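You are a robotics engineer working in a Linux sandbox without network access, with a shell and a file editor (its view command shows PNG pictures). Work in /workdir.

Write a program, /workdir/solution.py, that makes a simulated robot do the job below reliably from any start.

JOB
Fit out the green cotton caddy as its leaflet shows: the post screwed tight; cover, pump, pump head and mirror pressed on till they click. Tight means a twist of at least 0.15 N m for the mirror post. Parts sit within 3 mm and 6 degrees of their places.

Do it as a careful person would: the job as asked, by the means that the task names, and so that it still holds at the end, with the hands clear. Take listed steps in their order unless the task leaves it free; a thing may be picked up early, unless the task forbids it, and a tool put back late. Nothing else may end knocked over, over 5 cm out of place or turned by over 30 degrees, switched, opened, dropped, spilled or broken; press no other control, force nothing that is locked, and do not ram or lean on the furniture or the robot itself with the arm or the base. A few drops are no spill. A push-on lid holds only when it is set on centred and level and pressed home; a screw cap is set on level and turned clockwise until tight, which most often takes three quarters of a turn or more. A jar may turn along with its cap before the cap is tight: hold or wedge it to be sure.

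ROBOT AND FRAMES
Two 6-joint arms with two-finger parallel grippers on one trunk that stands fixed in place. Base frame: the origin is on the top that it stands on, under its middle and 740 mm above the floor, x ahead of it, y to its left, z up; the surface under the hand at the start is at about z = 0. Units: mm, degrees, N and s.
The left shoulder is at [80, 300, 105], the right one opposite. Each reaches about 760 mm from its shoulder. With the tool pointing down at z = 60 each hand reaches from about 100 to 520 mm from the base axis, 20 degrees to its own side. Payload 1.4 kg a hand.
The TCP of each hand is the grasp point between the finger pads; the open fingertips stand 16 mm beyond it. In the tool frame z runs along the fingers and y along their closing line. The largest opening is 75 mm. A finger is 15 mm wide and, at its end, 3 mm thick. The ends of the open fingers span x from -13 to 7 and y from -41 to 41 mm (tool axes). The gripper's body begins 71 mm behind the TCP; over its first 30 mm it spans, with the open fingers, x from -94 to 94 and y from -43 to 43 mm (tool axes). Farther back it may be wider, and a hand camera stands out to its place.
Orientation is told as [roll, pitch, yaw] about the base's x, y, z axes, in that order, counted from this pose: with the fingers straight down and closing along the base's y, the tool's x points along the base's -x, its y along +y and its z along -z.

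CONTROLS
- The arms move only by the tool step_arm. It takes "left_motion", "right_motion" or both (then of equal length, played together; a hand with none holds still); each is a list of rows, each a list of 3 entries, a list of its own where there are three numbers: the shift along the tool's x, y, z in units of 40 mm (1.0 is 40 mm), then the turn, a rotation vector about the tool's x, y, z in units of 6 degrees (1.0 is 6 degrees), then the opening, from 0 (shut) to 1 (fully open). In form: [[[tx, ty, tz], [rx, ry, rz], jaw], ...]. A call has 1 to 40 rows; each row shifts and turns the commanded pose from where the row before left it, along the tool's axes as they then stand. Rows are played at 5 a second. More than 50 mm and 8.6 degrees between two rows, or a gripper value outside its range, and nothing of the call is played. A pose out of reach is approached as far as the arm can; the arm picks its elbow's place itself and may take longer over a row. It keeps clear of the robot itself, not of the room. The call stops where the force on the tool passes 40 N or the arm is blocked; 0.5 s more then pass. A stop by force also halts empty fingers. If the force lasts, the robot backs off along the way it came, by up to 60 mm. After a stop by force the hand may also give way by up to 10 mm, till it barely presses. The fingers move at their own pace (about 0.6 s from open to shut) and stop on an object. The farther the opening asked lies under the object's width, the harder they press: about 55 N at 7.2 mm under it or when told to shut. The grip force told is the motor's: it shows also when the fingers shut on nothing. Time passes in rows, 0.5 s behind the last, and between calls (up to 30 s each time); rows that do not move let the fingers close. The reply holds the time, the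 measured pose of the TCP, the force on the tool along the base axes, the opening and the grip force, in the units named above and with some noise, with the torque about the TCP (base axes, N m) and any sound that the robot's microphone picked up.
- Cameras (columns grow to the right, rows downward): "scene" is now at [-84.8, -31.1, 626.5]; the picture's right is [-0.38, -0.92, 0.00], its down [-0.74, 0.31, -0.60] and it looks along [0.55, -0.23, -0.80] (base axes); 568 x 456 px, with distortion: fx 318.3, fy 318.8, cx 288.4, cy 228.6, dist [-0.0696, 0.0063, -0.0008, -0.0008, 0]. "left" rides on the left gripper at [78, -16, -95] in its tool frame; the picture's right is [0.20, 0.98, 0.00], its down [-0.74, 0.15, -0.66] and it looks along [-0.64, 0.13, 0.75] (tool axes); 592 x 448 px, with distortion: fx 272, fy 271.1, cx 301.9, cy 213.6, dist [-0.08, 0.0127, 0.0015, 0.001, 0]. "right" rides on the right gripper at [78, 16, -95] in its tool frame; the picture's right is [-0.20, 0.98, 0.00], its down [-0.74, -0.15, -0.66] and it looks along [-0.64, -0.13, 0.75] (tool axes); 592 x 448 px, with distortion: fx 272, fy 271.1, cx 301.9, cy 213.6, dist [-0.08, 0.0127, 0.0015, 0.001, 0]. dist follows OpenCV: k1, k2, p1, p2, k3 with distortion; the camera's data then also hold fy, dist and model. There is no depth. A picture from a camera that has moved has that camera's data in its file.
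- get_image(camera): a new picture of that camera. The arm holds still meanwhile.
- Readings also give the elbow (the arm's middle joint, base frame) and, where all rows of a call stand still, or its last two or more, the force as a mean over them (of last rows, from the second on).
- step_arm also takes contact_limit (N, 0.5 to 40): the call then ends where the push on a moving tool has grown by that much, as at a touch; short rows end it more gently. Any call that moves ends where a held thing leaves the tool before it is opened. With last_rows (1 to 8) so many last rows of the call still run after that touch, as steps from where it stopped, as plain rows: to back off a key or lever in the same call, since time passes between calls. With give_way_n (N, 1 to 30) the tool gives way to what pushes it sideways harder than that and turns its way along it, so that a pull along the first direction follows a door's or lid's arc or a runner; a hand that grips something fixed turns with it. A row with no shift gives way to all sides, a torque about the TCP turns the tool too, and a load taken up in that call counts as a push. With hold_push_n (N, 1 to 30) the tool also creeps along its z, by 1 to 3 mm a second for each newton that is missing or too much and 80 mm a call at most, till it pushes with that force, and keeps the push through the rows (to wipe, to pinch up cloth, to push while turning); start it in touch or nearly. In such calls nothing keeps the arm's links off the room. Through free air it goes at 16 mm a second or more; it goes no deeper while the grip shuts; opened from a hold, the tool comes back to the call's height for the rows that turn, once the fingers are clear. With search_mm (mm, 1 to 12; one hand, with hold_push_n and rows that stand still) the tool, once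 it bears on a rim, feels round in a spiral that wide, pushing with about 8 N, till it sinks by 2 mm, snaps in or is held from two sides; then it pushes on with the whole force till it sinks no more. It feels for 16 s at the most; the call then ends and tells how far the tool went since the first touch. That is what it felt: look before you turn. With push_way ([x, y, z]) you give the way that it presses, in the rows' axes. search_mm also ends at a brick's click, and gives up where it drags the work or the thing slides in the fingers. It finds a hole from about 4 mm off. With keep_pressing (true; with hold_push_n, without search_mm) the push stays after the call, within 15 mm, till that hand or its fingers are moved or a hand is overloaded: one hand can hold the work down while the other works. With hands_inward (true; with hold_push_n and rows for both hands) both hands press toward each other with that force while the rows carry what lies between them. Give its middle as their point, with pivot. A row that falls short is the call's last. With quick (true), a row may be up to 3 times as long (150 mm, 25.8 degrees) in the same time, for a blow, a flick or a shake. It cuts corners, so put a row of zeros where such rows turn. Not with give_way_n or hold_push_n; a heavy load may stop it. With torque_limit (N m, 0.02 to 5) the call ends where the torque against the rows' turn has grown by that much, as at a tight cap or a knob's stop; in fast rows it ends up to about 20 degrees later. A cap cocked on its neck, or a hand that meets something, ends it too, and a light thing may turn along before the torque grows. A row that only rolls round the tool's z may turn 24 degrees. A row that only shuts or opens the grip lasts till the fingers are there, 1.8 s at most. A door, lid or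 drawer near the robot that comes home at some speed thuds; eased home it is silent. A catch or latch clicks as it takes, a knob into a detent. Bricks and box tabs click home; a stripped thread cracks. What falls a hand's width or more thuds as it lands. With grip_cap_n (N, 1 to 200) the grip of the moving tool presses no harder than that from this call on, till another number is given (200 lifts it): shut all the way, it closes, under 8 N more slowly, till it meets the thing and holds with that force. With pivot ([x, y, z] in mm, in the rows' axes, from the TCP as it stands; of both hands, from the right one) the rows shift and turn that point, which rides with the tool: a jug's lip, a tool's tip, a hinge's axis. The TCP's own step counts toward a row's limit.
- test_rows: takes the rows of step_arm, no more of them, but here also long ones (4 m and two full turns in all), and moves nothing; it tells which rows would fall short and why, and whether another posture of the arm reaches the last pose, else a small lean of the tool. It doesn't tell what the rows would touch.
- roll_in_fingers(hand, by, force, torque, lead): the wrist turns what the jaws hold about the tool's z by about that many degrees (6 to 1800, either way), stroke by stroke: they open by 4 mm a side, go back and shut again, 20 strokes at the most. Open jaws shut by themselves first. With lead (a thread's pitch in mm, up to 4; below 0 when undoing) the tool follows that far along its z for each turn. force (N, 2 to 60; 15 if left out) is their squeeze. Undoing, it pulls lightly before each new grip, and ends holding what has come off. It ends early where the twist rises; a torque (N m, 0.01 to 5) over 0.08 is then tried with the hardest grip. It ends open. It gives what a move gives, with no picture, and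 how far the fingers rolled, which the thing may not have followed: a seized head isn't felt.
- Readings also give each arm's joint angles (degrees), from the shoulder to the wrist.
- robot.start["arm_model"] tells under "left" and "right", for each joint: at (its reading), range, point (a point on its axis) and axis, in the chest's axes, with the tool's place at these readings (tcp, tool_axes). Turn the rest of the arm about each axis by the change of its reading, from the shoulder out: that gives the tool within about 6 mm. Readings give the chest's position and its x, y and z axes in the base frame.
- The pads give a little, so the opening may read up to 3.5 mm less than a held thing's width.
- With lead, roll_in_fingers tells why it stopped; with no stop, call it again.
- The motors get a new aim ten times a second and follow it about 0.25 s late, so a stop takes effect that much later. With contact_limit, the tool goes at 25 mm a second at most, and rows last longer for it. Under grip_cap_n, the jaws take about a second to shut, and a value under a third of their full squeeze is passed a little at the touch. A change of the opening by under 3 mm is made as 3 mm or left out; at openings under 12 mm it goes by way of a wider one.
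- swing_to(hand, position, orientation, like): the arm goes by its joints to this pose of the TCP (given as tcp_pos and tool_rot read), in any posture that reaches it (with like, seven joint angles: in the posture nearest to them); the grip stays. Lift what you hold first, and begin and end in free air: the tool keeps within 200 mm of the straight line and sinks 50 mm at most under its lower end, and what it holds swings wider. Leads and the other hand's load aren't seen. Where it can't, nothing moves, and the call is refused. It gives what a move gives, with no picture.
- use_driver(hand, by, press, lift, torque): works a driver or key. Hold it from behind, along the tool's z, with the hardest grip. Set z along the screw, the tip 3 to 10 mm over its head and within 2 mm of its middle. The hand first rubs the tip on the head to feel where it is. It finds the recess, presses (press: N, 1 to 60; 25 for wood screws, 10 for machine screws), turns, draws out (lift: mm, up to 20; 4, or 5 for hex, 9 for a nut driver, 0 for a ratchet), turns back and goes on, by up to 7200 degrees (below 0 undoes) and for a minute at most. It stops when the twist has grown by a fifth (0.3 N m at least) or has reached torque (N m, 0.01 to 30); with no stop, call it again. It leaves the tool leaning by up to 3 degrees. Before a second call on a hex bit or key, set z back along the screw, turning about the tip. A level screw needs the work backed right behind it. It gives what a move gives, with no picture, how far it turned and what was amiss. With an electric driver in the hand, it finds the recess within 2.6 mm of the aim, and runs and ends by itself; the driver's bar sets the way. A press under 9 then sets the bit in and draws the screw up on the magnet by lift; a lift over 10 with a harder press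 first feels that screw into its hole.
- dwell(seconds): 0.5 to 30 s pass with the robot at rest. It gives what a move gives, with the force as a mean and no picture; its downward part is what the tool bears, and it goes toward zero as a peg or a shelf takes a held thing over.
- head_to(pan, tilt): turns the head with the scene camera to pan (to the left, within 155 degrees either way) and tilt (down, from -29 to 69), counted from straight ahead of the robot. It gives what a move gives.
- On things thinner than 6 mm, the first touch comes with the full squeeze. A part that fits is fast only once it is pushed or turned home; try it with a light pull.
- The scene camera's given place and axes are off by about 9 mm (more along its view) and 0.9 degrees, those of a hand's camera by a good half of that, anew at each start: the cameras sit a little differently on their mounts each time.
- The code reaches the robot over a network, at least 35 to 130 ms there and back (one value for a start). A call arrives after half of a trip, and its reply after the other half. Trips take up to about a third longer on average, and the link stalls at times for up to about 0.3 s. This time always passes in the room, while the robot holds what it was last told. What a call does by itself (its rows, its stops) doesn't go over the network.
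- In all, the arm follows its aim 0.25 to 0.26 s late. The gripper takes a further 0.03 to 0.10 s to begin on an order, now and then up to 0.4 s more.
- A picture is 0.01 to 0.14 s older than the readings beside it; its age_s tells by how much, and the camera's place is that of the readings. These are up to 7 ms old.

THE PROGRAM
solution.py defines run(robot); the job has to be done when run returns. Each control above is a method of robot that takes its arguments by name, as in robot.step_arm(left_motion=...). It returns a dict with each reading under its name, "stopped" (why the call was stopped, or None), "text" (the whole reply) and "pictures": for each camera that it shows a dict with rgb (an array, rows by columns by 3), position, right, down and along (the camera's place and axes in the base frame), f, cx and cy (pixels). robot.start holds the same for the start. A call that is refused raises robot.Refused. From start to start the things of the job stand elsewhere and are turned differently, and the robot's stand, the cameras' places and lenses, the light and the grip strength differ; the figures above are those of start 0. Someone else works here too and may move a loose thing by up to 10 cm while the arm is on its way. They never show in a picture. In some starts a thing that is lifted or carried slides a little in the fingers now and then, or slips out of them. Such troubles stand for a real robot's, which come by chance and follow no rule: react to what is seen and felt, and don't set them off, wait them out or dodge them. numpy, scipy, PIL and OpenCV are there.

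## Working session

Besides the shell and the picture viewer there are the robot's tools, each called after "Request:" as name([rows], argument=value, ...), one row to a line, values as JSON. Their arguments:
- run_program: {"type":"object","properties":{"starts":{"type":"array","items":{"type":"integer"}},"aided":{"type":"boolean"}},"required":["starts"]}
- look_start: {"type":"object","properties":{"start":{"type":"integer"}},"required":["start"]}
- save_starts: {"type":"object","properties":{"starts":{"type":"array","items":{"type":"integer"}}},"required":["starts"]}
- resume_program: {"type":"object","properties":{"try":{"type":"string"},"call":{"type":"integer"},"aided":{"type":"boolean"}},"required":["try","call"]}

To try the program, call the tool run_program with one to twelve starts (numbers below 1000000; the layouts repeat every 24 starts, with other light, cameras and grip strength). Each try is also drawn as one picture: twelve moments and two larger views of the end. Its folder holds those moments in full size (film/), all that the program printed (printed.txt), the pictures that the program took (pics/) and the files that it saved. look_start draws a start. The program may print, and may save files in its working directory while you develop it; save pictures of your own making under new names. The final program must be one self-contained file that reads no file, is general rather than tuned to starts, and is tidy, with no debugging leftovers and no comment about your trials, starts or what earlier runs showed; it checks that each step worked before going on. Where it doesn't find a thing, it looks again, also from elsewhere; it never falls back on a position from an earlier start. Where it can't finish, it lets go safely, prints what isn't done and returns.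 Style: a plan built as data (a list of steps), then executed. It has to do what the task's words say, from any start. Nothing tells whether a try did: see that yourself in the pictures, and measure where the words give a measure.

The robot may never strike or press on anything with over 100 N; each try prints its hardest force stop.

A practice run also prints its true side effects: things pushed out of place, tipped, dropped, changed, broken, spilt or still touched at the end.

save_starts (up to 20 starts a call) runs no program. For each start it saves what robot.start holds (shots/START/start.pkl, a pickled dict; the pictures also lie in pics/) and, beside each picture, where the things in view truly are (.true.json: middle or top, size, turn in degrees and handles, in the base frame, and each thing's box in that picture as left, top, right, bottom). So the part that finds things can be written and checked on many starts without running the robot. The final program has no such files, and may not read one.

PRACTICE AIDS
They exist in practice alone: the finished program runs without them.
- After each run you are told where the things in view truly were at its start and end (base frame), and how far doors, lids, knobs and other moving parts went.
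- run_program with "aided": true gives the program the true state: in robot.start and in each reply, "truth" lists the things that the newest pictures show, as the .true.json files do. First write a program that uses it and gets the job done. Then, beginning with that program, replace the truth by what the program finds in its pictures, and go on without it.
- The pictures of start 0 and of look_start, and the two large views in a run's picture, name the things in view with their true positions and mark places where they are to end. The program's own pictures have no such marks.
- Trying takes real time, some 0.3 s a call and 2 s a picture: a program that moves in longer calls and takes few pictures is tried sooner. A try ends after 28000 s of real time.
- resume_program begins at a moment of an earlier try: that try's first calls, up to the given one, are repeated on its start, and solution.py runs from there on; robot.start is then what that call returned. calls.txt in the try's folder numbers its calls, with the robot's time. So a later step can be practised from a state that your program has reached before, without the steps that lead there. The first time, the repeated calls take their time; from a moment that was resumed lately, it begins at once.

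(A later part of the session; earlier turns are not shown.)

```bash
cd /workdir; ls; wc -l src/*.py; cat src/70_job.py
```

```text
dev
pics
runs
shots
solution.py
src
src_016
src_020
start0
v
   92 src/10_geom.py
  167 src/20_shapes.py
   44 src/25_things.py
   47 src/27_plan.py
  230 src/30_pictures.py
  259 src/40_arms.py
  114 src/50_room.py
   78 src/55_choice.py
   68 src/58_search.py
   34 src/60_setup.py
  467 src/70_job.py
 1600 total
# ---------------------------------------------------------------- the job

ATTEMPTS = 5
PRESSER = Grip(0, 0, 16, 20, None, TILTS)      # the shut fingers, pressing with their tips
PECKS = (0, 0, 0, .7, -.7, 0, 1.4, -1.4, 0, .7, -.7, 2.1, -2.1, 0, 1.4, -1.4)   # side steps while feeling for a way in


class Hold:
    """A part in a hand. Its pose in the tool's frame is measured anew in each picture, starting from the anchor."""

    def __init__(self, name, choice, anchor, home):
        self.name, self.choice, self.arm, self.home = name, choice, choice.arm, home
        self.grip, self.shape = GRIPS[kind(name)], SHAPES[kind(name)]
        self.anchor = self.pose = anchor
        self.lift = RACK_TOP - home[2, 3] + 12 if home[2, 3] > 2 else 20

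    def lost(self):
        return self.arm.reading('width') < self.grip.width * .6

    def foot(self):
        return (self.arm.tool() @ self.pose)[:3, 3]

    def tool_for(self, seat):
        """The tool's pose that has the part upright on this seat."""
        return seat @ self.choice.release @ inv(self.pose @ self.choice.grasp)

    def load(self):
        return moved(self.pose, self.shape.hull)

    def lower_by(self, height):
        """Corrects the part's height, as felt at a touch, without changing where it shows in the picture."""
        sight = (self.pose - self.arm.camera_in_hand)[:3, 3]
        shift = pose(-height * sight / (sight @ self.pose[:3, 2]))
        self.anchor, self.pose = shift @ self.pose, shift @ self.pose


class Job:
    def __init__(self, robot):
        self.robot, self.room = robot, Room()
        self.arms = {side: Arm(robot, side) for side in ('right', 'left')}
        self.scene_error, self.scene_gain, self.calibrated = np.eye(4), None, False
        self.fitted, self.misses, self.hold = [], [], None

    def travel(self, arm, goal, load=None, wanted=16):
        for leg in self.room.route(arm, goal, load, wanted):
            if not arm.play(leg):
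                raise Trouble('the %s arm was stopped on its way' % arm.side)

    def park(self, arm):
        if apart(arm.tool(), PARKS[arm.side]) > 50:
            self.travel(arm, PARKS[arm.side], wanted=25)

    # ---- getting ready

    def get_ready(self):
        for arm in self.arms.values():
            start = arm.tool()
            lifted = tool_pose(start[:3, 3] + [20, 0, 85], heading(start @ DOWN), 25)
            arm.play(arm.line(raised(start, 15)))
            arm.play(arm.line(lifted))
            arm.play(Room.sweep(arm, arm.joints_for(lifted), arm.joints_for(PARKS[arm.side]), 0))
        self.survey()
        for arm in self.arms.values():
            self.persist(self.calibrate, arm)
        self.calibrated = True
        if self.missing():
            self.survey()

    def missing(self):
        return [step.part for step in PLAN if step.part not in self.room.poses]

    def overview(self):
        data = self.robot.get_image(camera='scene')['pictures']['scene']
        picture = Picture(data, camera_pose(data) @ self.scene_error, self.scene_gain)
        picture.own = np.vstack([arm.planes() for arm in self.arms.values()])
        self.scene_gain = picture.gain
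        return picture

    def watch(self):
        picture, rows = self.overview(), []
        for name, frame in self.room.poses.items():
            if name in LOOSE + ['caddy'] and name not in self.fitted:
                match = self.measure(picture, name, [3, 3, 0, 0, 0, 10 * (name == 'bottle')])
                rows.append((name, round(match.edges, 2), round(match.colour, 2), round(match.seen / len(picture.edges(SHAPES[kind(name)], frame, 3).points), 2)))
        log('  WATCH', rows)

    def lookouts(self):
        """Pictures of the table, from one place after another."""
        for pan, tilt in HEAD_VIEWS:
            self.robot.head_to(pan=pan, tilt=tilt)
            picture = self.overview()
            if self.find_caddy(picture):
                self.scene_error = inv(camera_pose(picture.data)) @ picture.camera
                yield picture
        for arm in self.arms.values() if self.calibrated else ():
            for lookout in LOOKOUTS[arm.side]:
                self.travel(arm, lookout, wanted=40)
                yield arm.look()
            self.park(arm)

    def find_caddy(self, picture):
        """Finds the caddy in a scene picture, and by it corrects the pose of that picture's camera."""
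        poses, picture.blockers = self.room.poses, picture.own
        parts = [(SHAPES[kind(name)], inv(poses['caddy']) @ poses[name]) for name in self.fitted]
        found = sight_caddy(picture, SHAPES['caddy'].loaded(parts))
        if found is not None:
            known = poses.setdefault('caddy', flattened(found))
            if apart(found, known) > 6 or abs(heading(inv(known) @ found)) > 2:
                self.move_caddy(flattened(found))
            picture.camera = poses['caddy'] @ inv(found) @ picture.camera
        return found is not None

    def survey(self):
        """Finds everything that is not yet fitted, looking on from elsewhere while a part is missing."""
        poses = self.room.poses
        loose = [name for name in LOOSE if name not in self.fitted]
        before = {name: poses.pop(name) for name in loose if name in poses}
        mistakes = [(name, frame) for name, frame in self.misses
                    if sum(name == other and apart(frame, again) < 15 for other, again in self.misses) > 1]
        for picture in self.lookouts():
            self.find_stands(picture)
            picture.blockers = np.vstack([picture.own, self.room.blockers()])
            for name, frame in sight_loose(picture, self.room, [n for n in loose if n not in poses], mistakes).items():
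                poses[name] = before[name] if name in before and apart(before[name], frame) < 6 else frame
            log('SURVEY missing', self.missing(), survey_errors(self))
            if not self.missing():
                break
        if 'caddy' not in poses:
            raise Trouble('the caddy is not to be seen')

    def find_stands(self, picture):
        """Finds the leaflet, and the rack with the parts that stand in it."""
        poses, picture.blockers = self.room.poses, picture.own
        rack = SHAPES['rack'].loaded([(SHAPES[name], seat) for name, seat in RACK_SEATS.items()])
        for name, shape, turns, step in (('leaflet', SHAPES['leaflet'], np.arange(-12, 13, 6), 10),
                                         ('rack', rack, np.arange(-36, 37, 8), 6)):
            found = [] if name in poses else sightings(picture, shape, turns, step, 3)
            if found and found[0].merit > 1.1:
                poses[name] = found[0].pose
                if name == 'rack':
                    poses.update({part: poses[name] @ seat for part, seat in RACK_SEATS.items()})

    def calibrate(self, arm):
        """Finds an arm's errors from sights of the caddy, and the place of its fingers in its camera."""
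        caddy, pictures, seen, misfits = self.room.poses['caddy'], [], [], np.zeros(0)
        arm.grip(75)
        for joints in caddy_views(arm, self.room, 10):
            self.travel(arm, arm.tool_at(joints), wanted=20 if seen else 35)
            arm.settle(arm.tool_at(joints), within=2)
            picture, guess = arm.look(), caddy
            arm.mounts.append(twist(inv(arm.chain(arm.joints())[-1]) @ camera_pose(picture.data)))
            for spread in [[8, 8, 8, 3, 3, 3]] * (2 if len(seen) < 3 else 0) + [[4, 4, 4, 1.5, 1.5, 1.5]]:
                match = self.measure(picture, 'caddy', spread, guess, picture.camera)
                guess = match.pose
            if match.edges > .6 and match.seen > 150:
                pictures.append(picture.data)
                seen.append(inv(picture.camera) @ match.pose)
                misfits = arm.calibrate(pictures, seen, caddy)
        self.park(arm)
        log(arm.side, 'misfits', misfits)
        if (misfits < 3).sum() < 7:
            raise Trouble('the %s hand does not see the caddy where it should' % arm.side)
        blend = dict(picture.data, rgb=np.mean([data['rgb'] for data in pictures], 0))
        fingers = Fit(Picture(blend, np.eye(4), picture.gain), hand_shape(75), inv(arm.camera_in_hand),
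                      [1.5, 1.5, 2, .1, .1, .1]).match()
        arm.camera_in_hand = inv(fingers.pose)

    # ---- measuring

    def measure(self, picture, name, spread, guess=None, about=None):
        """Fits a thing to a hand's picture, minding what stands in front of it."""
        guess = self.room.poses[name] if guess is None else guess
        picture.blockers = np.vstack([picture.own, self.room.blockers([name])])
        if self.hold and self.hold.name != name:
            picture.blockers = np.vstack([picture.blockers, self.hold.shape.opaque @ inv(picture.tool @ self.hold.pose)])
        return Fit(picture, SHAPES[kind(name)], guess, spread, about).match()

    def move_caddy(self, frame):
        change = frame @ inv(self.room.poses['caddy'])
        for name in ['caddy'] + self.fitted:
            self.room.poses[name] = change @ self.room.poses[name]

    def seat(self, step):
        return pose(moved(self.room.poses[step.host], step.seat), (0, 0, heading(self.room.poses['caddy'])))

    def see_seat(self, picture, step, first):
        """The step's seat as this picture shows it. The first look also follows the caddy where it has shifted."""
        seat, width = self.seat(step), 3 if first else 1.5
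        caddy = self.measure(picture, 'caddy', [width, width, .7, .2, .2, width / 3], about=flattened(seat))
        log('  caddy', twist(inv(seat) @ caddy.pose @ inv(self.room.poses['caddy']) @ seat), np.round(caddy[1:], 2).tolist())
        seen = caddy.edges > .35 and caddy.seen > 60
        shift = caddy.pose @ inv(self.room.poses['caddy']) if seen else np.eye(4)
        if step.host != 'caddy':
            play, guess = PLAY[step.host] + (not seen), shift @ self.room.poses[step.host]
            host = self.measure(picture, step.host, [play, play, .5, .5, .5, .5], guess, shift @ seat)
            log('  host', twist(inv(shift @ seat) @ host.pose @ inv(guess) @ shift @ seat), np.round(host[1:], 2).tolist())
            if host.edges > .35 and host.seen > 20:
                shift = host.pose @ inv(guess) @ shift
            elif not seen:
                raise Trouble('the %s is not where it was' % step.host)
        elif not seen:
            raise Trouble('the caddy is not where it was')
        if first and seen and caddy.seen > 150:
            self.move_caddy(flattened(caddy.pose))
        return flattened(shift @ seat, (shift @ seat)[2, 3])

    def see_part(self, picture, name, width, least):
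        """Measures a part where it stands; gives its pose, or None if less than this share of its edges shows."""
        frame, leaning = self.room.poses[name], 4 * (name in ('brush', 'spatula'))
        flat = name != 'cup' and GRIPS[kind(name)].turns is not None
        turns = (0, -30, 30) if name == 'bottle' and width > 3 else (0,)
        match = max((self.measure(picture, name, [width, width, .6, leaning, leaning, 1.5 * width * flat],
                                  frame @ spin(2, turn)) for turn in turns), key=lambda match: match.edges)
        log('  part', name, twist(inv(frame) @ match.pose), np.round(match[1:], 2).tolist())
        if match.edges > least and match.seen > 30:
            self.room.poses[name] = raised(match.pose, frame[2, 3] - match.pose[2, 3])
            return match.pose

    def see_held(self, picture):
        """Measures the held part in the fingers, and notices when it has slid there."""
        hold = self.hold
        guess = picture.tool @ hold.anchor
        about = guess @ pose((0, 0, hold.grip.height), (0, 0, heading(hold.choice.grasp @ DOWN)))
        edge_on = hold.grip.width < 6
        match, slid = (self.measure(picture, hold.name, spread, guess, about)
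                       for spread in ([1, .5, .6, 1.2, 2.5, 1], [3, .7, .6 if edge_on else 6, 2, 8, 1]))
        log('  held', twist(inv(about) @ match.pose @ inv(guess) @ about), np.round(match[1:], 2).tolist(), 'wide', twist(inv(about) @ slid.pose @ inv(guess) @ about), round(slid.edges, 2), hold.arm.reading('width'))
        if slid.edges > match.edges + .1:
            log('  SLID')
            match, hold.anchor = slid, inv(picture.tool) @ slid.pose
        if match.edges < .3 or hold.lost():
            raise Trouble('the %s is not in the hand as it should be' % hold.name)
        hold.pose = inv(picture.tool) @ match.pose

    def line_up(self, step, first=False):
        """Looks at the held part and at its seat; gives the seat."""
        picture = self.hold.arm.look()
        self.see_held(picture)
        return self.see_seat(picture, step, first)

    # ---- handling

    @staticmethod
    def headroom(arm, tool, name):
        """How far to raise the tool from a grip on this part for the fingers to be over it, as far as the arm can."""
        heights = np.arange(SHAPES[kind(name)].height - GRIPS[kind(name)].height + 25, 0, -3)
        return next((h for h in heights if arm.margin(arm.joints_for(raised(tool, h))) > 2.5), 0)

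    def approach(self, step):
        """Brings a hand over the step's part and measures it and its neighbours there; gives the grasp to use."""
        name, poses = step.part, self.room.poses
        if name not in poses:
            raise Trouble('the %s is not to be seen' % name)
        hover = None
        for _ in range(3):
            choice = choose(self.room, self.arms.values(), step, self.seat(step))
            log('STEP' if hover is None else ' replan', step.part, choice.arm.side, 'tilt', round(lean(choice.grasp @ DOWN)), 'cost', round(choice.cost, 1))
            arm, grasp = choice.arm, poses[name] @ choice.grasp
            if hover is not None and apart(hover, grasp) < 8 and norm(twist(inv(hover) @ grasp)[3:]) < 8:
                break
            for other in self.arms.values():
                if other is not arm:
                    self.park(other)
            arm.grip(GRIPS[kind(name)].width + SPARE)
            hover = raised(grasp, self.headroom(arm, grasp, name))
            self.travel(arm, hover)
            picture = arm.look()
            for other in poses:
                if other in LOOSE + list(RACK_SEATS) and other not in self.fitted + [name] and apart(poses[other], grasp) < 120:
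                    self.see_part(picture, other, 3, .5)
            if all(self.see_part(picture, name, width, least) is None for width, least in ((5, .33), (12, .45))):
                self.misses.append((kind(name), poses[name]))
                raise Trouble('the %s is not where it was' % name)
        return choice

    def fetch(self, name, choice):
        """Takes a part from under the hand and lifts it."""
        arm, grip, poses = choice.arm, GRIPS[kind(name)], self.room.poses
        for height in (self.headroom(arm, poses[name] @ choice.grasp, name) - 8, 0):
            arm.slide(raised(poses[name] @ choice.grasp, height))
            picture = arm.look()
            seen = self.see_part(picture, name, 1.5, .4)
        held = inv(picture.tool) @ (poses[name] if seen is None else seen)
        log('  grasp off', twist(inv(choice.grasp) @ inv(held)))
        if norm((held @ choice.grasp)[:3, 3]) > 6:
            raise Trouble('the hand does not get down to the %s' % name)
        self.watch()
        width = arm.shut(grip.force)
        log('  width', width, arm.reading('grip_force'))
        if not grip.width * .6 < width < grip.width + 3:
            raise Trouble('the fingers did not close on the %s' % name)
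        home = poses.pop(name)
        self.hold = Hold(name, choice, pose((0, -(held @ [0, 0, grip.height, 1])[1], 0)) @ held, home)
        arm.slide(raised(arm.tool_at(arm.target), self.hold.lift), 10)
        self.see_held(arm.look())

    def pass_rim(self, step, seat, rim):
        """Pecks with the held part till it sinks past a rim at this height over the seat; gives the seat."""
        hold, arm, bias = self.hold, self.hold.arm, np.zeros(3)
        aim = hold.tool_for(seat)
        arm.slide(raised(aim, rim + 4), 4)
        seat = self.line_up(step)
        log('  at', rim, 0, hold.foot() - seat[:3, 3])
        for number, aside in enumerate(PECKS):
            aim = pose(aside * unit(aim[:3, 0] * [1, 1, 0])) @ hold.tool_for(seat)
            clear = raised(arm.tool(), max(0, rim + 2 - (hold.foot() - seat[:3, 3])[2]))
            arm.follow(arm.joints_for(np.array([clear] + [pose(bias + [0, 0, rim + z]) @ aim for z in (5, 5, 3)])))
            free = hold.foot() - seat[:3, 3]
            bias[:2] = np.clip(bias[:2] - .7 * (arm.tool() @ hold.pose - aim @ hold.pose)[:2, 3], -2, 2)
            arm.follow(arm.joints_for(np.array([pose(bias + [0, 0, rim + z]) @ aim for z in (2, 1, -1, -3, -5, -7)])))
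            seat = self.line_up(step)
            over = (hold.foot() - seat[:3, 3])[2] - rim
            log('  at', rim, number + 1, hold.foot() - seat[:3, 3], 'free', free, 'bias', bias, arm.reading('ft_force'))
            if over < -2.5:
                return seat
            hold.lower_by(np.clip(.7 * over, 0, 3))
        raise Trouble('the %s does not go in' % step.part)

    def press_home(self, step, seat):
        """Lowers the held part on to its seat and presses as its step needs; tells whether it is home."""
        hold, arm, point = self.hold, self.hold.arm, seat[:3, 3]
        if step.finish == 'slide':
            return arm.slide(raised(hold.tool_for(seat), step.rims[0] - 14), 4)
        arm.slide(hold.tool_for(seat), 4)
        for force in {'press': (8, 12, 16, 20, 25, 30, 35), 'set': (3, 6, 9), 'screw': (0, 3)}[step.finish]:
            arm.push(point, [force] * 3)
            short = (hold.foot() - point)[2]
            log('  push', force, hold.foot() - point, arm.reading('ft_force'))
            home = {'press': arm.clicked, 'set': short < 2.5 or force == 9 and short < step.rims[-1] - 6, 'screw': short < 5.5}[step.finish]
            if home:
                break
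        arm.push(point, [0] * 2)
        log('  low', hold.foot() - point)
        return home

    def place(self, step):
        """Takes the held part to its seat and fits it there."""
        hold, arm = self.hold, self.hold.arm
        self.travel(arm, raised(hold.tool_for(self.seat(step)), step.rims[0] + 16), hold.load(), wanted=12)
        seat, arm.clicked = self.line_up(step, True), False
        for rim in step.rims:
            seat = self.pass_rim(step, seat, rim)
        for _ in range(3):
            if self.press_home(step, seat):
                break
            over = (hold.foot() - seat[:3, 3])[2] - step.rims[-1]
            hold.lower_by(over * (abs(over) < 4))
            seat = self.pass_rim(step, seat, step.rims[-1])
        else:
            raise Trouble('the %s does not go home' % step.part)
        if step.finish == 'screw':
            self.screw(arm, seat[:3, 3])
        self.fitted.append(step.part)
        self.let_go(self.seat(step) @ hold.choice.release @ inv(hold.choice.grasp), 7)
        picture = arm.look()
        seat = self.see_seat(picture, step, True)
        guess = pose((seat - self.seat(step))[:3, 3]) @ self.room.poses[step.part]
        match = self.measure(picture, step.part, [1, 1, 3, 1.5, 1.5, 1], guess)
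        log('  seated', twist(inv(guess) @ match.pose), np.round(match[1:], 2).tolist())

    def let_go(self, frame, spare):
        """Opens the fingers round the held part, which stands at this pose, and lifts the hand off it."""
        hold, arm = self.hold, self.hold.arm
        arm.play(arm.joints()[None])
        arm.grip(hold.grip.width + spare)
        self.room.poses[hold.name], self.hold = frame, None
        arm.slide(raised(arm.tool(), self.headroom(arm, arm.tool(), hold.name)), 8)

    def hold_caddy(self, arm, post):
        """Sets the shut fingers into the caddy's far well and presses on its floor, clear of the hand on the post."""
        spot = self.room.poses['caddy'] @ pose((-100, 0, 4))
        self.room.poses['swing'] = post
        try:
            options = [(cost + (30 - tilt) / 10, tool) for tilt in range(30, 0, -5)
                       for cost, tool in [best_turn(self.room, arm, PRESSER, tilt, spot, 30, 0, ['caddy'])]]
            tool = min(options, key=lambda option: option[0])[1]
            if tool is None:
                raise Trouble('the %s hand cannot hold the caddy' % arm.side)
            arm.grip(0, 20)
            self.travel(arm, raised(tool, 30))
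        finally:
            del self.room.poses['swing']
        arm.slide(tool)
        arm.push(spot[:3, 3], [4, 8, 10, 10])
        log('  holding', lean(tool @ DOWN), heading(tool @ DOWN), arm.reading('ft_force'))
        return tool

    @staticmethod
    def stroke(arm, foot, way):
        """The joint angles that turn the tool round the upright through this point, as far as the arm can."""
        level = tool_pose((*foot[:2], arm.tool()[2, 3]), heading(arm.tool() @ DOWN))
        path = arm.joints_for(level @ spin(2, way * np.arange(0, 250, 6)))
        return path[:np.argmax(np.r_[arm.margin(path), 0][1:] < 4) + 1]

    def screw(self, arm, foot):
        """Turns the post clockwise, stroke by stroke, until the wrist bends under the twist."""
        other = self.arms['left']
        holding = self.hold_caddy(other, pose(foot))
        for number in range(14):
            path = self.stroke(arm, foot, 1)
            for part in np.array_split(path, 1 + len(path) // 11):
                part = np.vstack([part, part[-1:]])
                arm.follow(part, 3 * arm.bends(part, foot))
                bend = (arm.target - arm.joints())[5] * STIFFNESS[5]
                log('  turn', number, 'z', round(arm.tool()[2, 3], 1), 'twist', round(bend, 2), arm.reading('ft_torque') * 100)
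                if bend > .24:
                    other.slide(raised(holding, 40))
                    return
            arm.play(arm.joints()[None])
            arm.grip(40)
            arm.follow(self.stroke(arm, foot, -1))
            arm.settle(arm.tool_at(arm.target), GENTLE, 2)
            arm.shut(45)
        raise Trouble('the post does not get tight')

    def do(self, step):
        self.fetch(step.part, self.approach(step))
        self.place(step)

    # ---- when something goes wrong

    def put_back(self):
        """Returns the held part to where it came from."""
        hold, arm = self.hold, self.hold.arm
        tool = hold.home @ inv(hold.pose)
        self.travel(arm, raised(tool, hold.lift), hold.load(), wanted=12)
        arm.settle(raised(tool, hold.lift - 8), GENTLE)
        arm.slide(tool, 4)
        self.let_go(hold.home, SPARE)

    def stand_back(self):
        """Empties the hands and takes them out of the way."""
        if self.hold and self.hold.lost():
            self.hold = None
        if self.hold:
            self.put_back()
        for arm in self.arms.values():
            if arm.reading('grip_force') > 2:
                arm.grip(arm.reading('width') + SPARE)
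            self.park(arm)

    def persist(self, action, subject):
        """Does something; after a trouble it stands back, looks at everything anew and tries again."""
        for _ in range(ATTEMPTS - 1):
            try:
                return action(subject)
            except Trouble as trouble:
                log('TROUBLE', trouble)
                print('Trying again: %s.' % trouble)
                self.stand_back()
                self.survey()
        action(subject)


def run(robot):
    job = Job(robot)
    try:
        job.get_ready()
        for step in PLAN:
            job.persist(job.do, step)
    except (Trouble, robot.Refused) as trouble:
        undone = [step.part for step in PLAN if step.part not in job.fitted]
        print('Not fitted: %s (%s).' % (', '.join(undone), trouble))
    try:
        job.stand_back()
    except (Trouble, robot.Refused) as trouble:
        print('The hands are not clear: %s.' % trouble)
```

```bash
cd /workdir; cat src/10_geom.py src/20_shapes.py src/25_things.py src/27_plan.py
```

```text
"""Fit out the cotton caddy as its leaflet shows.

The things are found by matching shape models to the pictures. Each arm is first calibrated against the caddy.
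Then PLAN is worked off: a part is fetched, measured in the fingers, set in its place and checked there.
Lengths are in mm and angles in degrees; a pose is a 4 x 4 matrix.
"""
from collections import namedtuple
from itertools import product

import cv2
import numpy as np
from numpy.linalg import inv, norm
from scipy.optimize import least_squares, linear_sum_assignment
from scipy.spatial.transform import Rotation


class Trouble(Exception):
    """Something did not go as it should."""


# ---------------------------------------------------------------- poses

def pose(place=(0, 0, 0), turn=(0, 0, 0)):
    """The pose with this place and this rotation vector (or matrix); both may be stacks."""
    place, turn = np.asarray(place, float), np.asarray(turn, float)
    if turn.shape != (3, 3):
        turn = Rotation.from_rotvec(turn, degrees=True).as_matrix()
    result = np.zeros(np.broadcast_shapes(place.shape[:-1], turn.shape[:-2]) + (4, 4))
    result[..., :3, :3], result[..., :3, 3], result[..., 3, 3] = turn, place, 1
    return result


def spin(axis, angle):
    """A turn about the x, y or z axis (0, 1, 2); the angle may be an array."""
    angle = np.radians(angle)
    result = np.tile(np.eye(4), np.shape(angle) + (1, 1))
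    a, b = (axis + 1) % 3, (axis + 2) % 3
    result[..., a, a] = result[..., b, b] = np.cos(angle)
    result[..., b, a], result[..., a, b] = np.sin(angle), -np.sin(angle)
    return result


def twist(frame):
    """The place and the rotation vector of a pose, as six numbers."""
    return np.concatenate([frame[..., :3, 3], Rotation.from_matrix(frame[..., :3, :3]).as_rotvec(degrees=True)], -1)


def untwist(six):
    return pose(six[:3], six[3:])


def moved(frame, points):
    return points @ frame[:3, :3].T + frame[:3, 3]


def raised(frame, height):
    return pose((0, 0, height)) @ frame


def flattened(frame, level=0):
    return pose((*frame[:2, 3], level), (0, 0, heading(frame)))


def apart(a, b):
    """The level distance between two poses."""
    return norm((a - b)[:2, 3])


def heading(frame):
    return np.degrees(np.arctan2(frame[1, 0], frame[0, 0]))


def lean(frame):
    """How far the z axis of a pose is from upright."""
    return np.degrees(np.arccos(np.clip(frame[2, 2], -1, 1)))


def wrap(angle, period=360):
    return (angle + period / 2) % period - period / 2


def unit(vectors):
    return vectors / (norm(vectors, axis=-1, keepdims=True) + 1e-9)


def between(start, end, step=25, turn=6):
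    """Poses on the straight way from start (left out) to end."""
    shift, angle = end[:3, 3] - start[:3, 3], twist(inv(start) @ end)[3:]
    count = int(max(1, np.ceil(norm(shift) / step), np.ceil(norm(angle) / turn)))
    return [pose(shift * k) @ start @ pose(turn=angle * k) for k in np.arange(1, count + 1) / count]


# ---------------------------------------------------------------- shapes

def compass(angles):
    return np.stack([np.cos(angles), np.sin(angles)], -1)


class Solid:
    """A convex piece between two level sections, each (z, half x, half y, corner radius, middle x, middle y).

    A bore is a hole, open at its top. rims tells whether the lower and the upper section show as edges.
    """
    AROUND = np.linspace(0, 2 * np.pi, 145) + 1e-4

    def __init__(self, low, high, paint, bore=False, rims=(True, True), frame=np.eye(4)):
        self.low, self.high = np.array(low, float), np.array(high, float)
        self.paint, self.bore, self.rims, self.frame = paint, bore, rims, frame
        caps = [[0, 0, -1, low[0]], [0, 0, 1, -high[0]]]
        self.planes = np.vstack([self.walls(self.AROUND[:-1:6]), caps]) @ inv(frame)
        self.fine_walls = self.walls(self.AROUND)

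    def placed(self, frame):
        return Solid(self.low, self.high, self.paint, self.bore, self.rims, frame @ self.frame)

    def points(self, angles, share):
        """The wall's points that face these ways, this share of the way up."""
        z, hx, hy, corner, x, y = self.low + share * (self.high - self.low)
        ways = compass(angles)
        flat = np.sign(ways) * [hx - corner, hy - corner] + corner * ways + [x, y]
        return np.c_[flat, np.full(len(flat), z)]

    def walls(self, angles):
        """The wall's tangent planes: a point lies outside where plane . (x, y, z, 1) > 0."""
        ways, low, high = compass(angles), self.points(angles, 0), self.points(angles, 1)
        normals = unit(np.c_[ways, -((high - low)[:, :2] * ways).sum(1) / (self.high[0] - self.low[0])])
        return np.c_[normals, -(normals * low).sum(1)]

    def ring(self, share, spacing):
        """Points evenly spread round a section, and the ways that they face."""
        line = self.points(self.AROUND, share)
        length = np.r_[0, np.cumsum(norm(np.diff(line, axis=0), axis=1))]
        count = max(12, int(length[-1] / spacing))
        at = (np.arange(count) + .5) / count * length[-1]
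        return np.stack([np.interp(at, length, c) for c in line.T], 1), np.interp(at, length, self.AROUND)

    def levels(self, spacing):
        count = max(1, round((self.high[0] - self.low[0]) / spacing))
        return (np.arange(count) + .5) / count

    def edges(self, eye, spacing):
        """The edges turned to the eye, as rows: point, way along, way out of the material, 1 on the outline."""
        eye = np.r_[moved(inv(self.frame), eye), 1]
        rows = [np.zeros((0, 10))]
        for share, cap_seen in ((0, eye[2] < self.low[0]), (1, eye[2] > self.high[0])):
            if not self.rims[share]:
                continue
            points, angles = self.ring(share, spacing)
            walls = self.walls(angles)
            facing = walls @ eye / norm(eye[:3] - points, axis=1)
            outline = ((facing > 0) != cap_seen) & (not self.bore)
            shown = (facing < -.25) | bool(share) if self.bore else (facing > 0) | cap_seen
            shown = shown & (outline | (abs(facing) > .12) | (facing > 0) & self.bore)
            outward = walls[:, :3] * (-1 if self.bore else 1) + [0, 0, 2 * share - 1]
            along = np.c_[compass(angles + np.pi / 2), 0 * angles]
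            rows.append(np.c_[points, along, outward, outline][shown])
        facing = self.fine_walls @ eye
        for k in np.flatnonzero(facing[1:] * facing[:-1] < 0) if not self.bore else ():
            angle = self.AROUND[k:k + 1] + np.diff(self.AROUND[:2]) * facing[k] / (facing[k] - facing[k + 1])
            low, high = self.points(angle, 0)[0], self.points(angle, 1)[0]
            for share in self.levels(spacing):
                rows.append([np.r_[low + share * (high - low), unit(high - low), self.fine_walls[k, :3], 1]])
        rows = np.vstack(rows)
        turn = self.frame[:3, :3].T
        return np.c_[moved(self.frame, rows[:, :3]), rows[:, 3:6] @ turn, rows[:, 6:9] @ turn, rows[:, 9]]

    def skin(self, spacing):
        """Points spread over the surface, as rows: point, normal."""
        rows = []
        for share in self.levels(spacing):
            points, angles = self.ring(share, spacing)
            rows.append(np.c_[points, self.walls(angles)[:, :3]])
        for share, section in enumerate((self.low, self.high)):
            middle, count = section[[4, 5, 0]], max(1, round(min(section[1:3]) / spacing))
            for scale in (np.arange(count) + .5) / count:
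                points = middle + scale * (self.ring(share, spacing / scale)[0] - middle)
                rows.append(np.c_[points, np.tile([0, 0, 2 * share - 1], (len(points), 1))])
        rows = np.vstack(rows)
        return np.c_[moved(self.frame, rows[:, :3]), rows[:, 3:] @ self.frame[:3, :3].T]


def drum(z0, z1, r0, paint, r1=None, at=(0, 0), **more):
    r1 = r1 or r0
    return Solid((z0, r0, r0, r0, *at), (z1, r1, r1, r1, *at), paint, **more)


def block(z0, z1, hx, hy, paint, corner=.5, at=(0, 0), **more):
    return Solid((z0, hx, hy, corner, *at), (z1, hx, hy, corner, *at), paint, **more)


def hidden(points, eye, planes):
    """Which points the solids with these planes (solids x planes x 4) hide from the eye."""
    if not len(planes):
        return np.zeros(len(points), bool)
    here = np.einsum('spk,nk->nsp', planes[..., :3], points, optimize=True) + planes[..., 3] + .35
    there = planes[..., :3] @ eye + planes[..., 3] + .35
    crossing = here / np.where(here == there, 1e-9, here - there)
    enter = np.where(here > 0, np.where(there > 0, 2, crossing), 0).max(2)
    leave = np.where((here <= 0) & (there > 0), crossing, 1).min(2)
    return (enter < leave).any(1)


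class Shape:
    """A thing's solids, in its own frame: the origin is the middle of its foot, z is its axis."""

    def __init__(self, *solids):
        self.solids, self.paints = solids, np.array([s.paint for s in solids])
        self.planes = np.array([s.planes for s in solids if not s.bore])
        self.opaque = self.planes[[s.paint != 'clear' for s in solids if not s.bore]]
        self.hull = np.vstack([moved(s.frame, s.ring(share, 6)[0]) for s in solids if not s.bore
                               for share in np.r_[0, s.levels(8), 1]])
        self.height, self.radius = self.hull[:, 2].max(), norm(self.hull[:, :2], axis=1).max()
        self.skins = [s.skin(max(4, self.radius / 7)) for s in solids]

    def loaded(self, parts):
        """This shape with other shapes on it, given as pairs of shape and pose."""
        return Shape(*self.solids, *[s.placed(frame) for shape, frame in parts for s in shape.solids if not s.bore])

    def in_sight(self, points, eye):
        """Which of its points the thing itself leaves in sight; those in a bore are seen through its mouth."""
        points = points.copy()
        for solid in self.solids:
            if solid.bore and eye[2] > solid.high[0]:
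                rise = (solid.high[0] + .4 - points[:, 2:]) / (eye[2] - points[:, 2:] + 1e-9)
                mouth = points + (eye - points) * rise
                inside = (np.c_[points, np.ones(len(points))] @ solid.planes.T).max(1) < .1
                inside &= (np.c_[mouth, np.ones(len(points))] @ solid.planes[:-2].T).max(1) < .1
                points[inside] = mouth[inside]
        return ~hidden(points, eye, self.opaque)

    def edges(self, eye, spacing):
        """The edges in sight (rows as Solid.edges gives them) and the number of each one's solid."""
        rows = [s.edges(eye, spacing) for s in self.solids]
        owners, rows = np.repeat(np.arange(len(rows)), [len(r) for r in rows]), np.vstack(rows)
        shown = self.in_sight(rows[:, :3], eye)
        beyond = rows[:, :3] + 1.5 * unit(rows[:, 6:9])
        rows[:, 9] *= ~hidden(beyond + unit(beyond - eye) * 300, eye, self.planes)
        return rows[shown], owners[shown]

    def faces(self, eye):
        """Points of the surface in sight, and the number of each one's solid."""
        rows = [skin[(unit(eye - skin[:, :3]) * skin[:, 3:]).sum(1) > (2 if s.bore else .3), :3]
                for s, skin in zip(self.solids, self.skins)]
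        owners, points = np.repeat(np.arange(len(rows)), [len(r) for r in rows]), np.vstack(rows)
        shown = self.in_sight(points, eye)
        return points[shown], owners[shown]


def hand_shape(opening):
    """Both fingers as the hand's camera sees them, in the tool's frame."""
    levels = [(-61, -92, 31), (-43, -60, 19.3), (-23, -35, 10.9), (-3, -20.7, 5), (9, -11, 2.9), (13, -4, 2.6)]
    solids = []
    for side in (1, -1):
        cuts = [(z, (6.6 - back) / 2, thick / 2, .3, (6.6 + back) / 2, side * (opening + thick) / 2)
                for z, back, thick in levels]
        solids += [Solid(a, b, 'black', rims=(False, b is cuts[-1])) for a, b in zip(cuts, cuts[1:])]
    return Shape(*solids)


def spatula_shape():
    cuts = [(z, half, 2, .5, 0, 0) for z, half in ((0, 6.2), (60, 6.2), (68.3, 8.9), (81.4, 8.9), (87.7, 4.9))]
    return Shape(*[Solid(a, b, 'orange', rims=(a is cuts[0], b is cuts[-1])) for a, b in zip(cuts, cuts[1:])])


SMOOTH = (False, False)
DISC = pose((0, 0, 48)) @ spin(0, 90)
SHAPES = {
    'caddy': Shape(block(0, 17.1, 135, 42.9, 'green', 13),
                   drum(4.2, 17.1, 29.8, 'green', at=(-97, 0), bore=True),
                   drum(4.2, 17.1, 27.8, 'green', at=(-28, 0), bore=True),
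                   block(4.2, 17.1, 20.9, 20.9, 'green', at=(34, 0), bore=True),
                   drum(4.2, 17.1, 6.2, 'green', at=(79, -28.2), bore=True, rims=(False, True)),
                   block(4.2, 17.1, 7, 2.4, 'green', at=(114, -28.2), bore=True, rims=(False, True)),
                   drum(17.1, 31, 2.5, 'brass', at=(99, 13))),
    'rack': Shape(block(0, 43.5, 104, 23, 'wood', 1)),
    'dish': Shape(drum(0, 12.3, 25.7, 'pink'), drum(2.5, 12.3, 23, 'pink', bore=True)),
    'post': Shape(drum(0, 12.2, 11.9, 'brass'), drum(12.2, 69.3, 4.8, 'brass'), drum(69.3, 87, 10.7, 'brass'),
                  drum(87, 96, 2.8, 'brass')),
    'bottle': Shape(block(0, 57, 19.6, 19.6, 'amber', 1.5), drum(57, 68.3, 10.4, 'amber'),
                    drum(57, 68.3, 5.6, 'amber', bore=True, rims=(False, True))),
    'pot': Shape(drum(0, 29.5, 26.8, 'wood'), drum(29.5, 39, 24.3, 'wood'), drum(3, 39, 21.4, 'wood', bore=True)),
    'tube': Shape(drum(0, 77.5, 28.8, 'clear')),
    'pads': Shape(drum(0, 29, 25, 'cotton')),
    'bundle': Shape(drum(0, 19, 18.5, 'cotton', rims=(True, False)), drum(19, 52.5, 20.2, 'blue'),
                    drum(52.5, 71.5, 18.5, 'cotton', rims=(False, True))),
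    'pump': Shape(drum(0, 40, 2, 'white'), drum(40, 54.2, 14.5, 'white'), drum(54.2, 60.2, 6.2, 'white'),
                  drum(60.2, 68.5, 3.8, 'white')),
    'cover': Shape(drum(0, 53.3, 26.8, 'clear')),
    'head': Shape(drum(0, 12.4, 9, 'black'), drum(12.4, 20.6, 16.8, 'black')),
    'lid': Shape(drum(0, 7, 25, 'wood'), drum(7, 12.5, 28.8, 'wood'), drum(12.5, 27.2, 8.7, 'wood')),
    'spatula': spatula_shape(),
    'brush': Shape(drum(0, 62, 5.6, 'purple'), drum(62, 77, 6.5, 'brass'),
                   drum(77, 95.7, 6.8, 'tan', 11.6, rims=SMOOTH), drum(95.7, 101.4, 11.6, 'tan', 10.7, rims=SMOOTH),
                   drum(101.4, 107, 10.7, 'tan', 3.9, rims=SMOOTH)),
    'mirror': Shape(drum(0, 17, 6.8, 'black', rims=(True, False)), drum(-4.7, 4.7, 31.6, 'black', frame=DISC),
                    drum(-5.2, 5.2, 28.7, 'glass', frame=DISC)),
    'leaflet': Shape(block(0, 303, 1.5, 211, 'white', frame=spin(1, 33))),
    'cup': Shape(drum(0, 50, 22, 'teal')),
    # the room that a hand and its wrist need to turn the post
    'swing': Shape(drum(125, 300, 105, 'black'), drum(190, 330, 80, 'black', at=(55, 0))),
}


# ---------------------------------------------------------------- the plan

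# A grip: the width between the fingers, the height on the part's axis at which they meet it, how far beyond the TCP
# that is, the squeeze (N), and the turns about the axis (None: any) and sideways rolls that leave it the same grip.
Grip = namedtuple('Grip', 'width height depth force turns rolls', defaults=(None, (0,)))
GRIPS = {
    'dish': Grip(52, 11, 10, 20),
    'post': Grip(22, 78, 3, 30),
    'pot': Grip(54, 27, 7, 25),
    'bottle': Grip(40, 47, 3, 30, (0, 90, 180, 270)),
    'tube': Grip(58, 66, 2, 15),
    'pads': Grip(50, 25, 8, 6),
    'bundle': Grip(41, 57, 3, 12),
    'pump': Grip(29, 50.5, 9, 50),
    'cover': Grip(54, 42, 3, 30),
    'head': Grip(34, 16.5, 6, 50),
    'lid': Grip(18, 22.5, 8, 20),
    'spatula': Grip(4, 72, 2, 25, (0, 180)),
    'brush': Grip(23, 95, 2, 20),
    'mirror': Grip(64, 48, 0, 50, (90, 270), (0, 12, -12, 24, -24)),
}

# A step: the part, the thing that takes it, its seat in that thing's frame, the heights over the seat at which it has
# to pass a rim, and how it is finished: set down, let slide down a tube, pressed till it clicks or screwed tight.
Step = namedtuple('Step', 'part host seat rims finish')
PLAN = [
    Step('dish', 'caddy', (99, 13, 19), (13,), 'set'),
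    Step('post', 'caddy', (99, 13, 22.4), (10,), 'screw'),
    Step('pot', 'caddy', (-28, 0, 5), (13,), 'set'),
    Step('bottle', 'caddy', (34, 0, 5), (13,), 'set'),
    Step('tube', 'caddy', (-97, 0, 5), (13,), 'set'),
    Step('pads 1', 'tube', (0, 0, 4), (74,), 'slide'),
    Step('pads 2', 'tube', (0, 0, 34), (44,), 'slide'),
    Step('bundle', 'pot', (0, 0, 4), (36,), 'set'),
    Step('pump', 'bottle', (0, 0, 18), (51, 11), 'press'),
    Step('cover', 'pot', (0, 0, 30), (46, 10), 'press'),
    Step('head', 'pump', (0, 0, 61), (9,), 'press'),
    Step('lid', 'tube', (0, 0, 71), (7,), 'set'),
    Step('spatula', 'caddy', (114, -28.2, 3), (15,), 'set'),
    Step('brush', 'caddy', (79, -28.2, 3), (15,), 'set'),
    Step('mirror', 'post', (0, 0, 87), (10,), 'press'),
]
PLAY = {'tube': .6, 'pot': .8, 'bottle': 1.2, 'pump': 1.3, 'post': .8}   # how far a host may stand off its seat
WELLS = {'tube': 29.8, 'pot': 27.8, 'bottle': 20.9}     # half the width of each part's well
CADDY_SIDE, RACK_TOP = 42.9, 44
RACK_SEATS = {'pump': pose((-78, 0, 4)), 'brush': pose((-28, 0, 24)), 'spatula': pose((22, 0, 24)),
              'mirror': pose((79, 0, 44), (0, 0, 90))}
```

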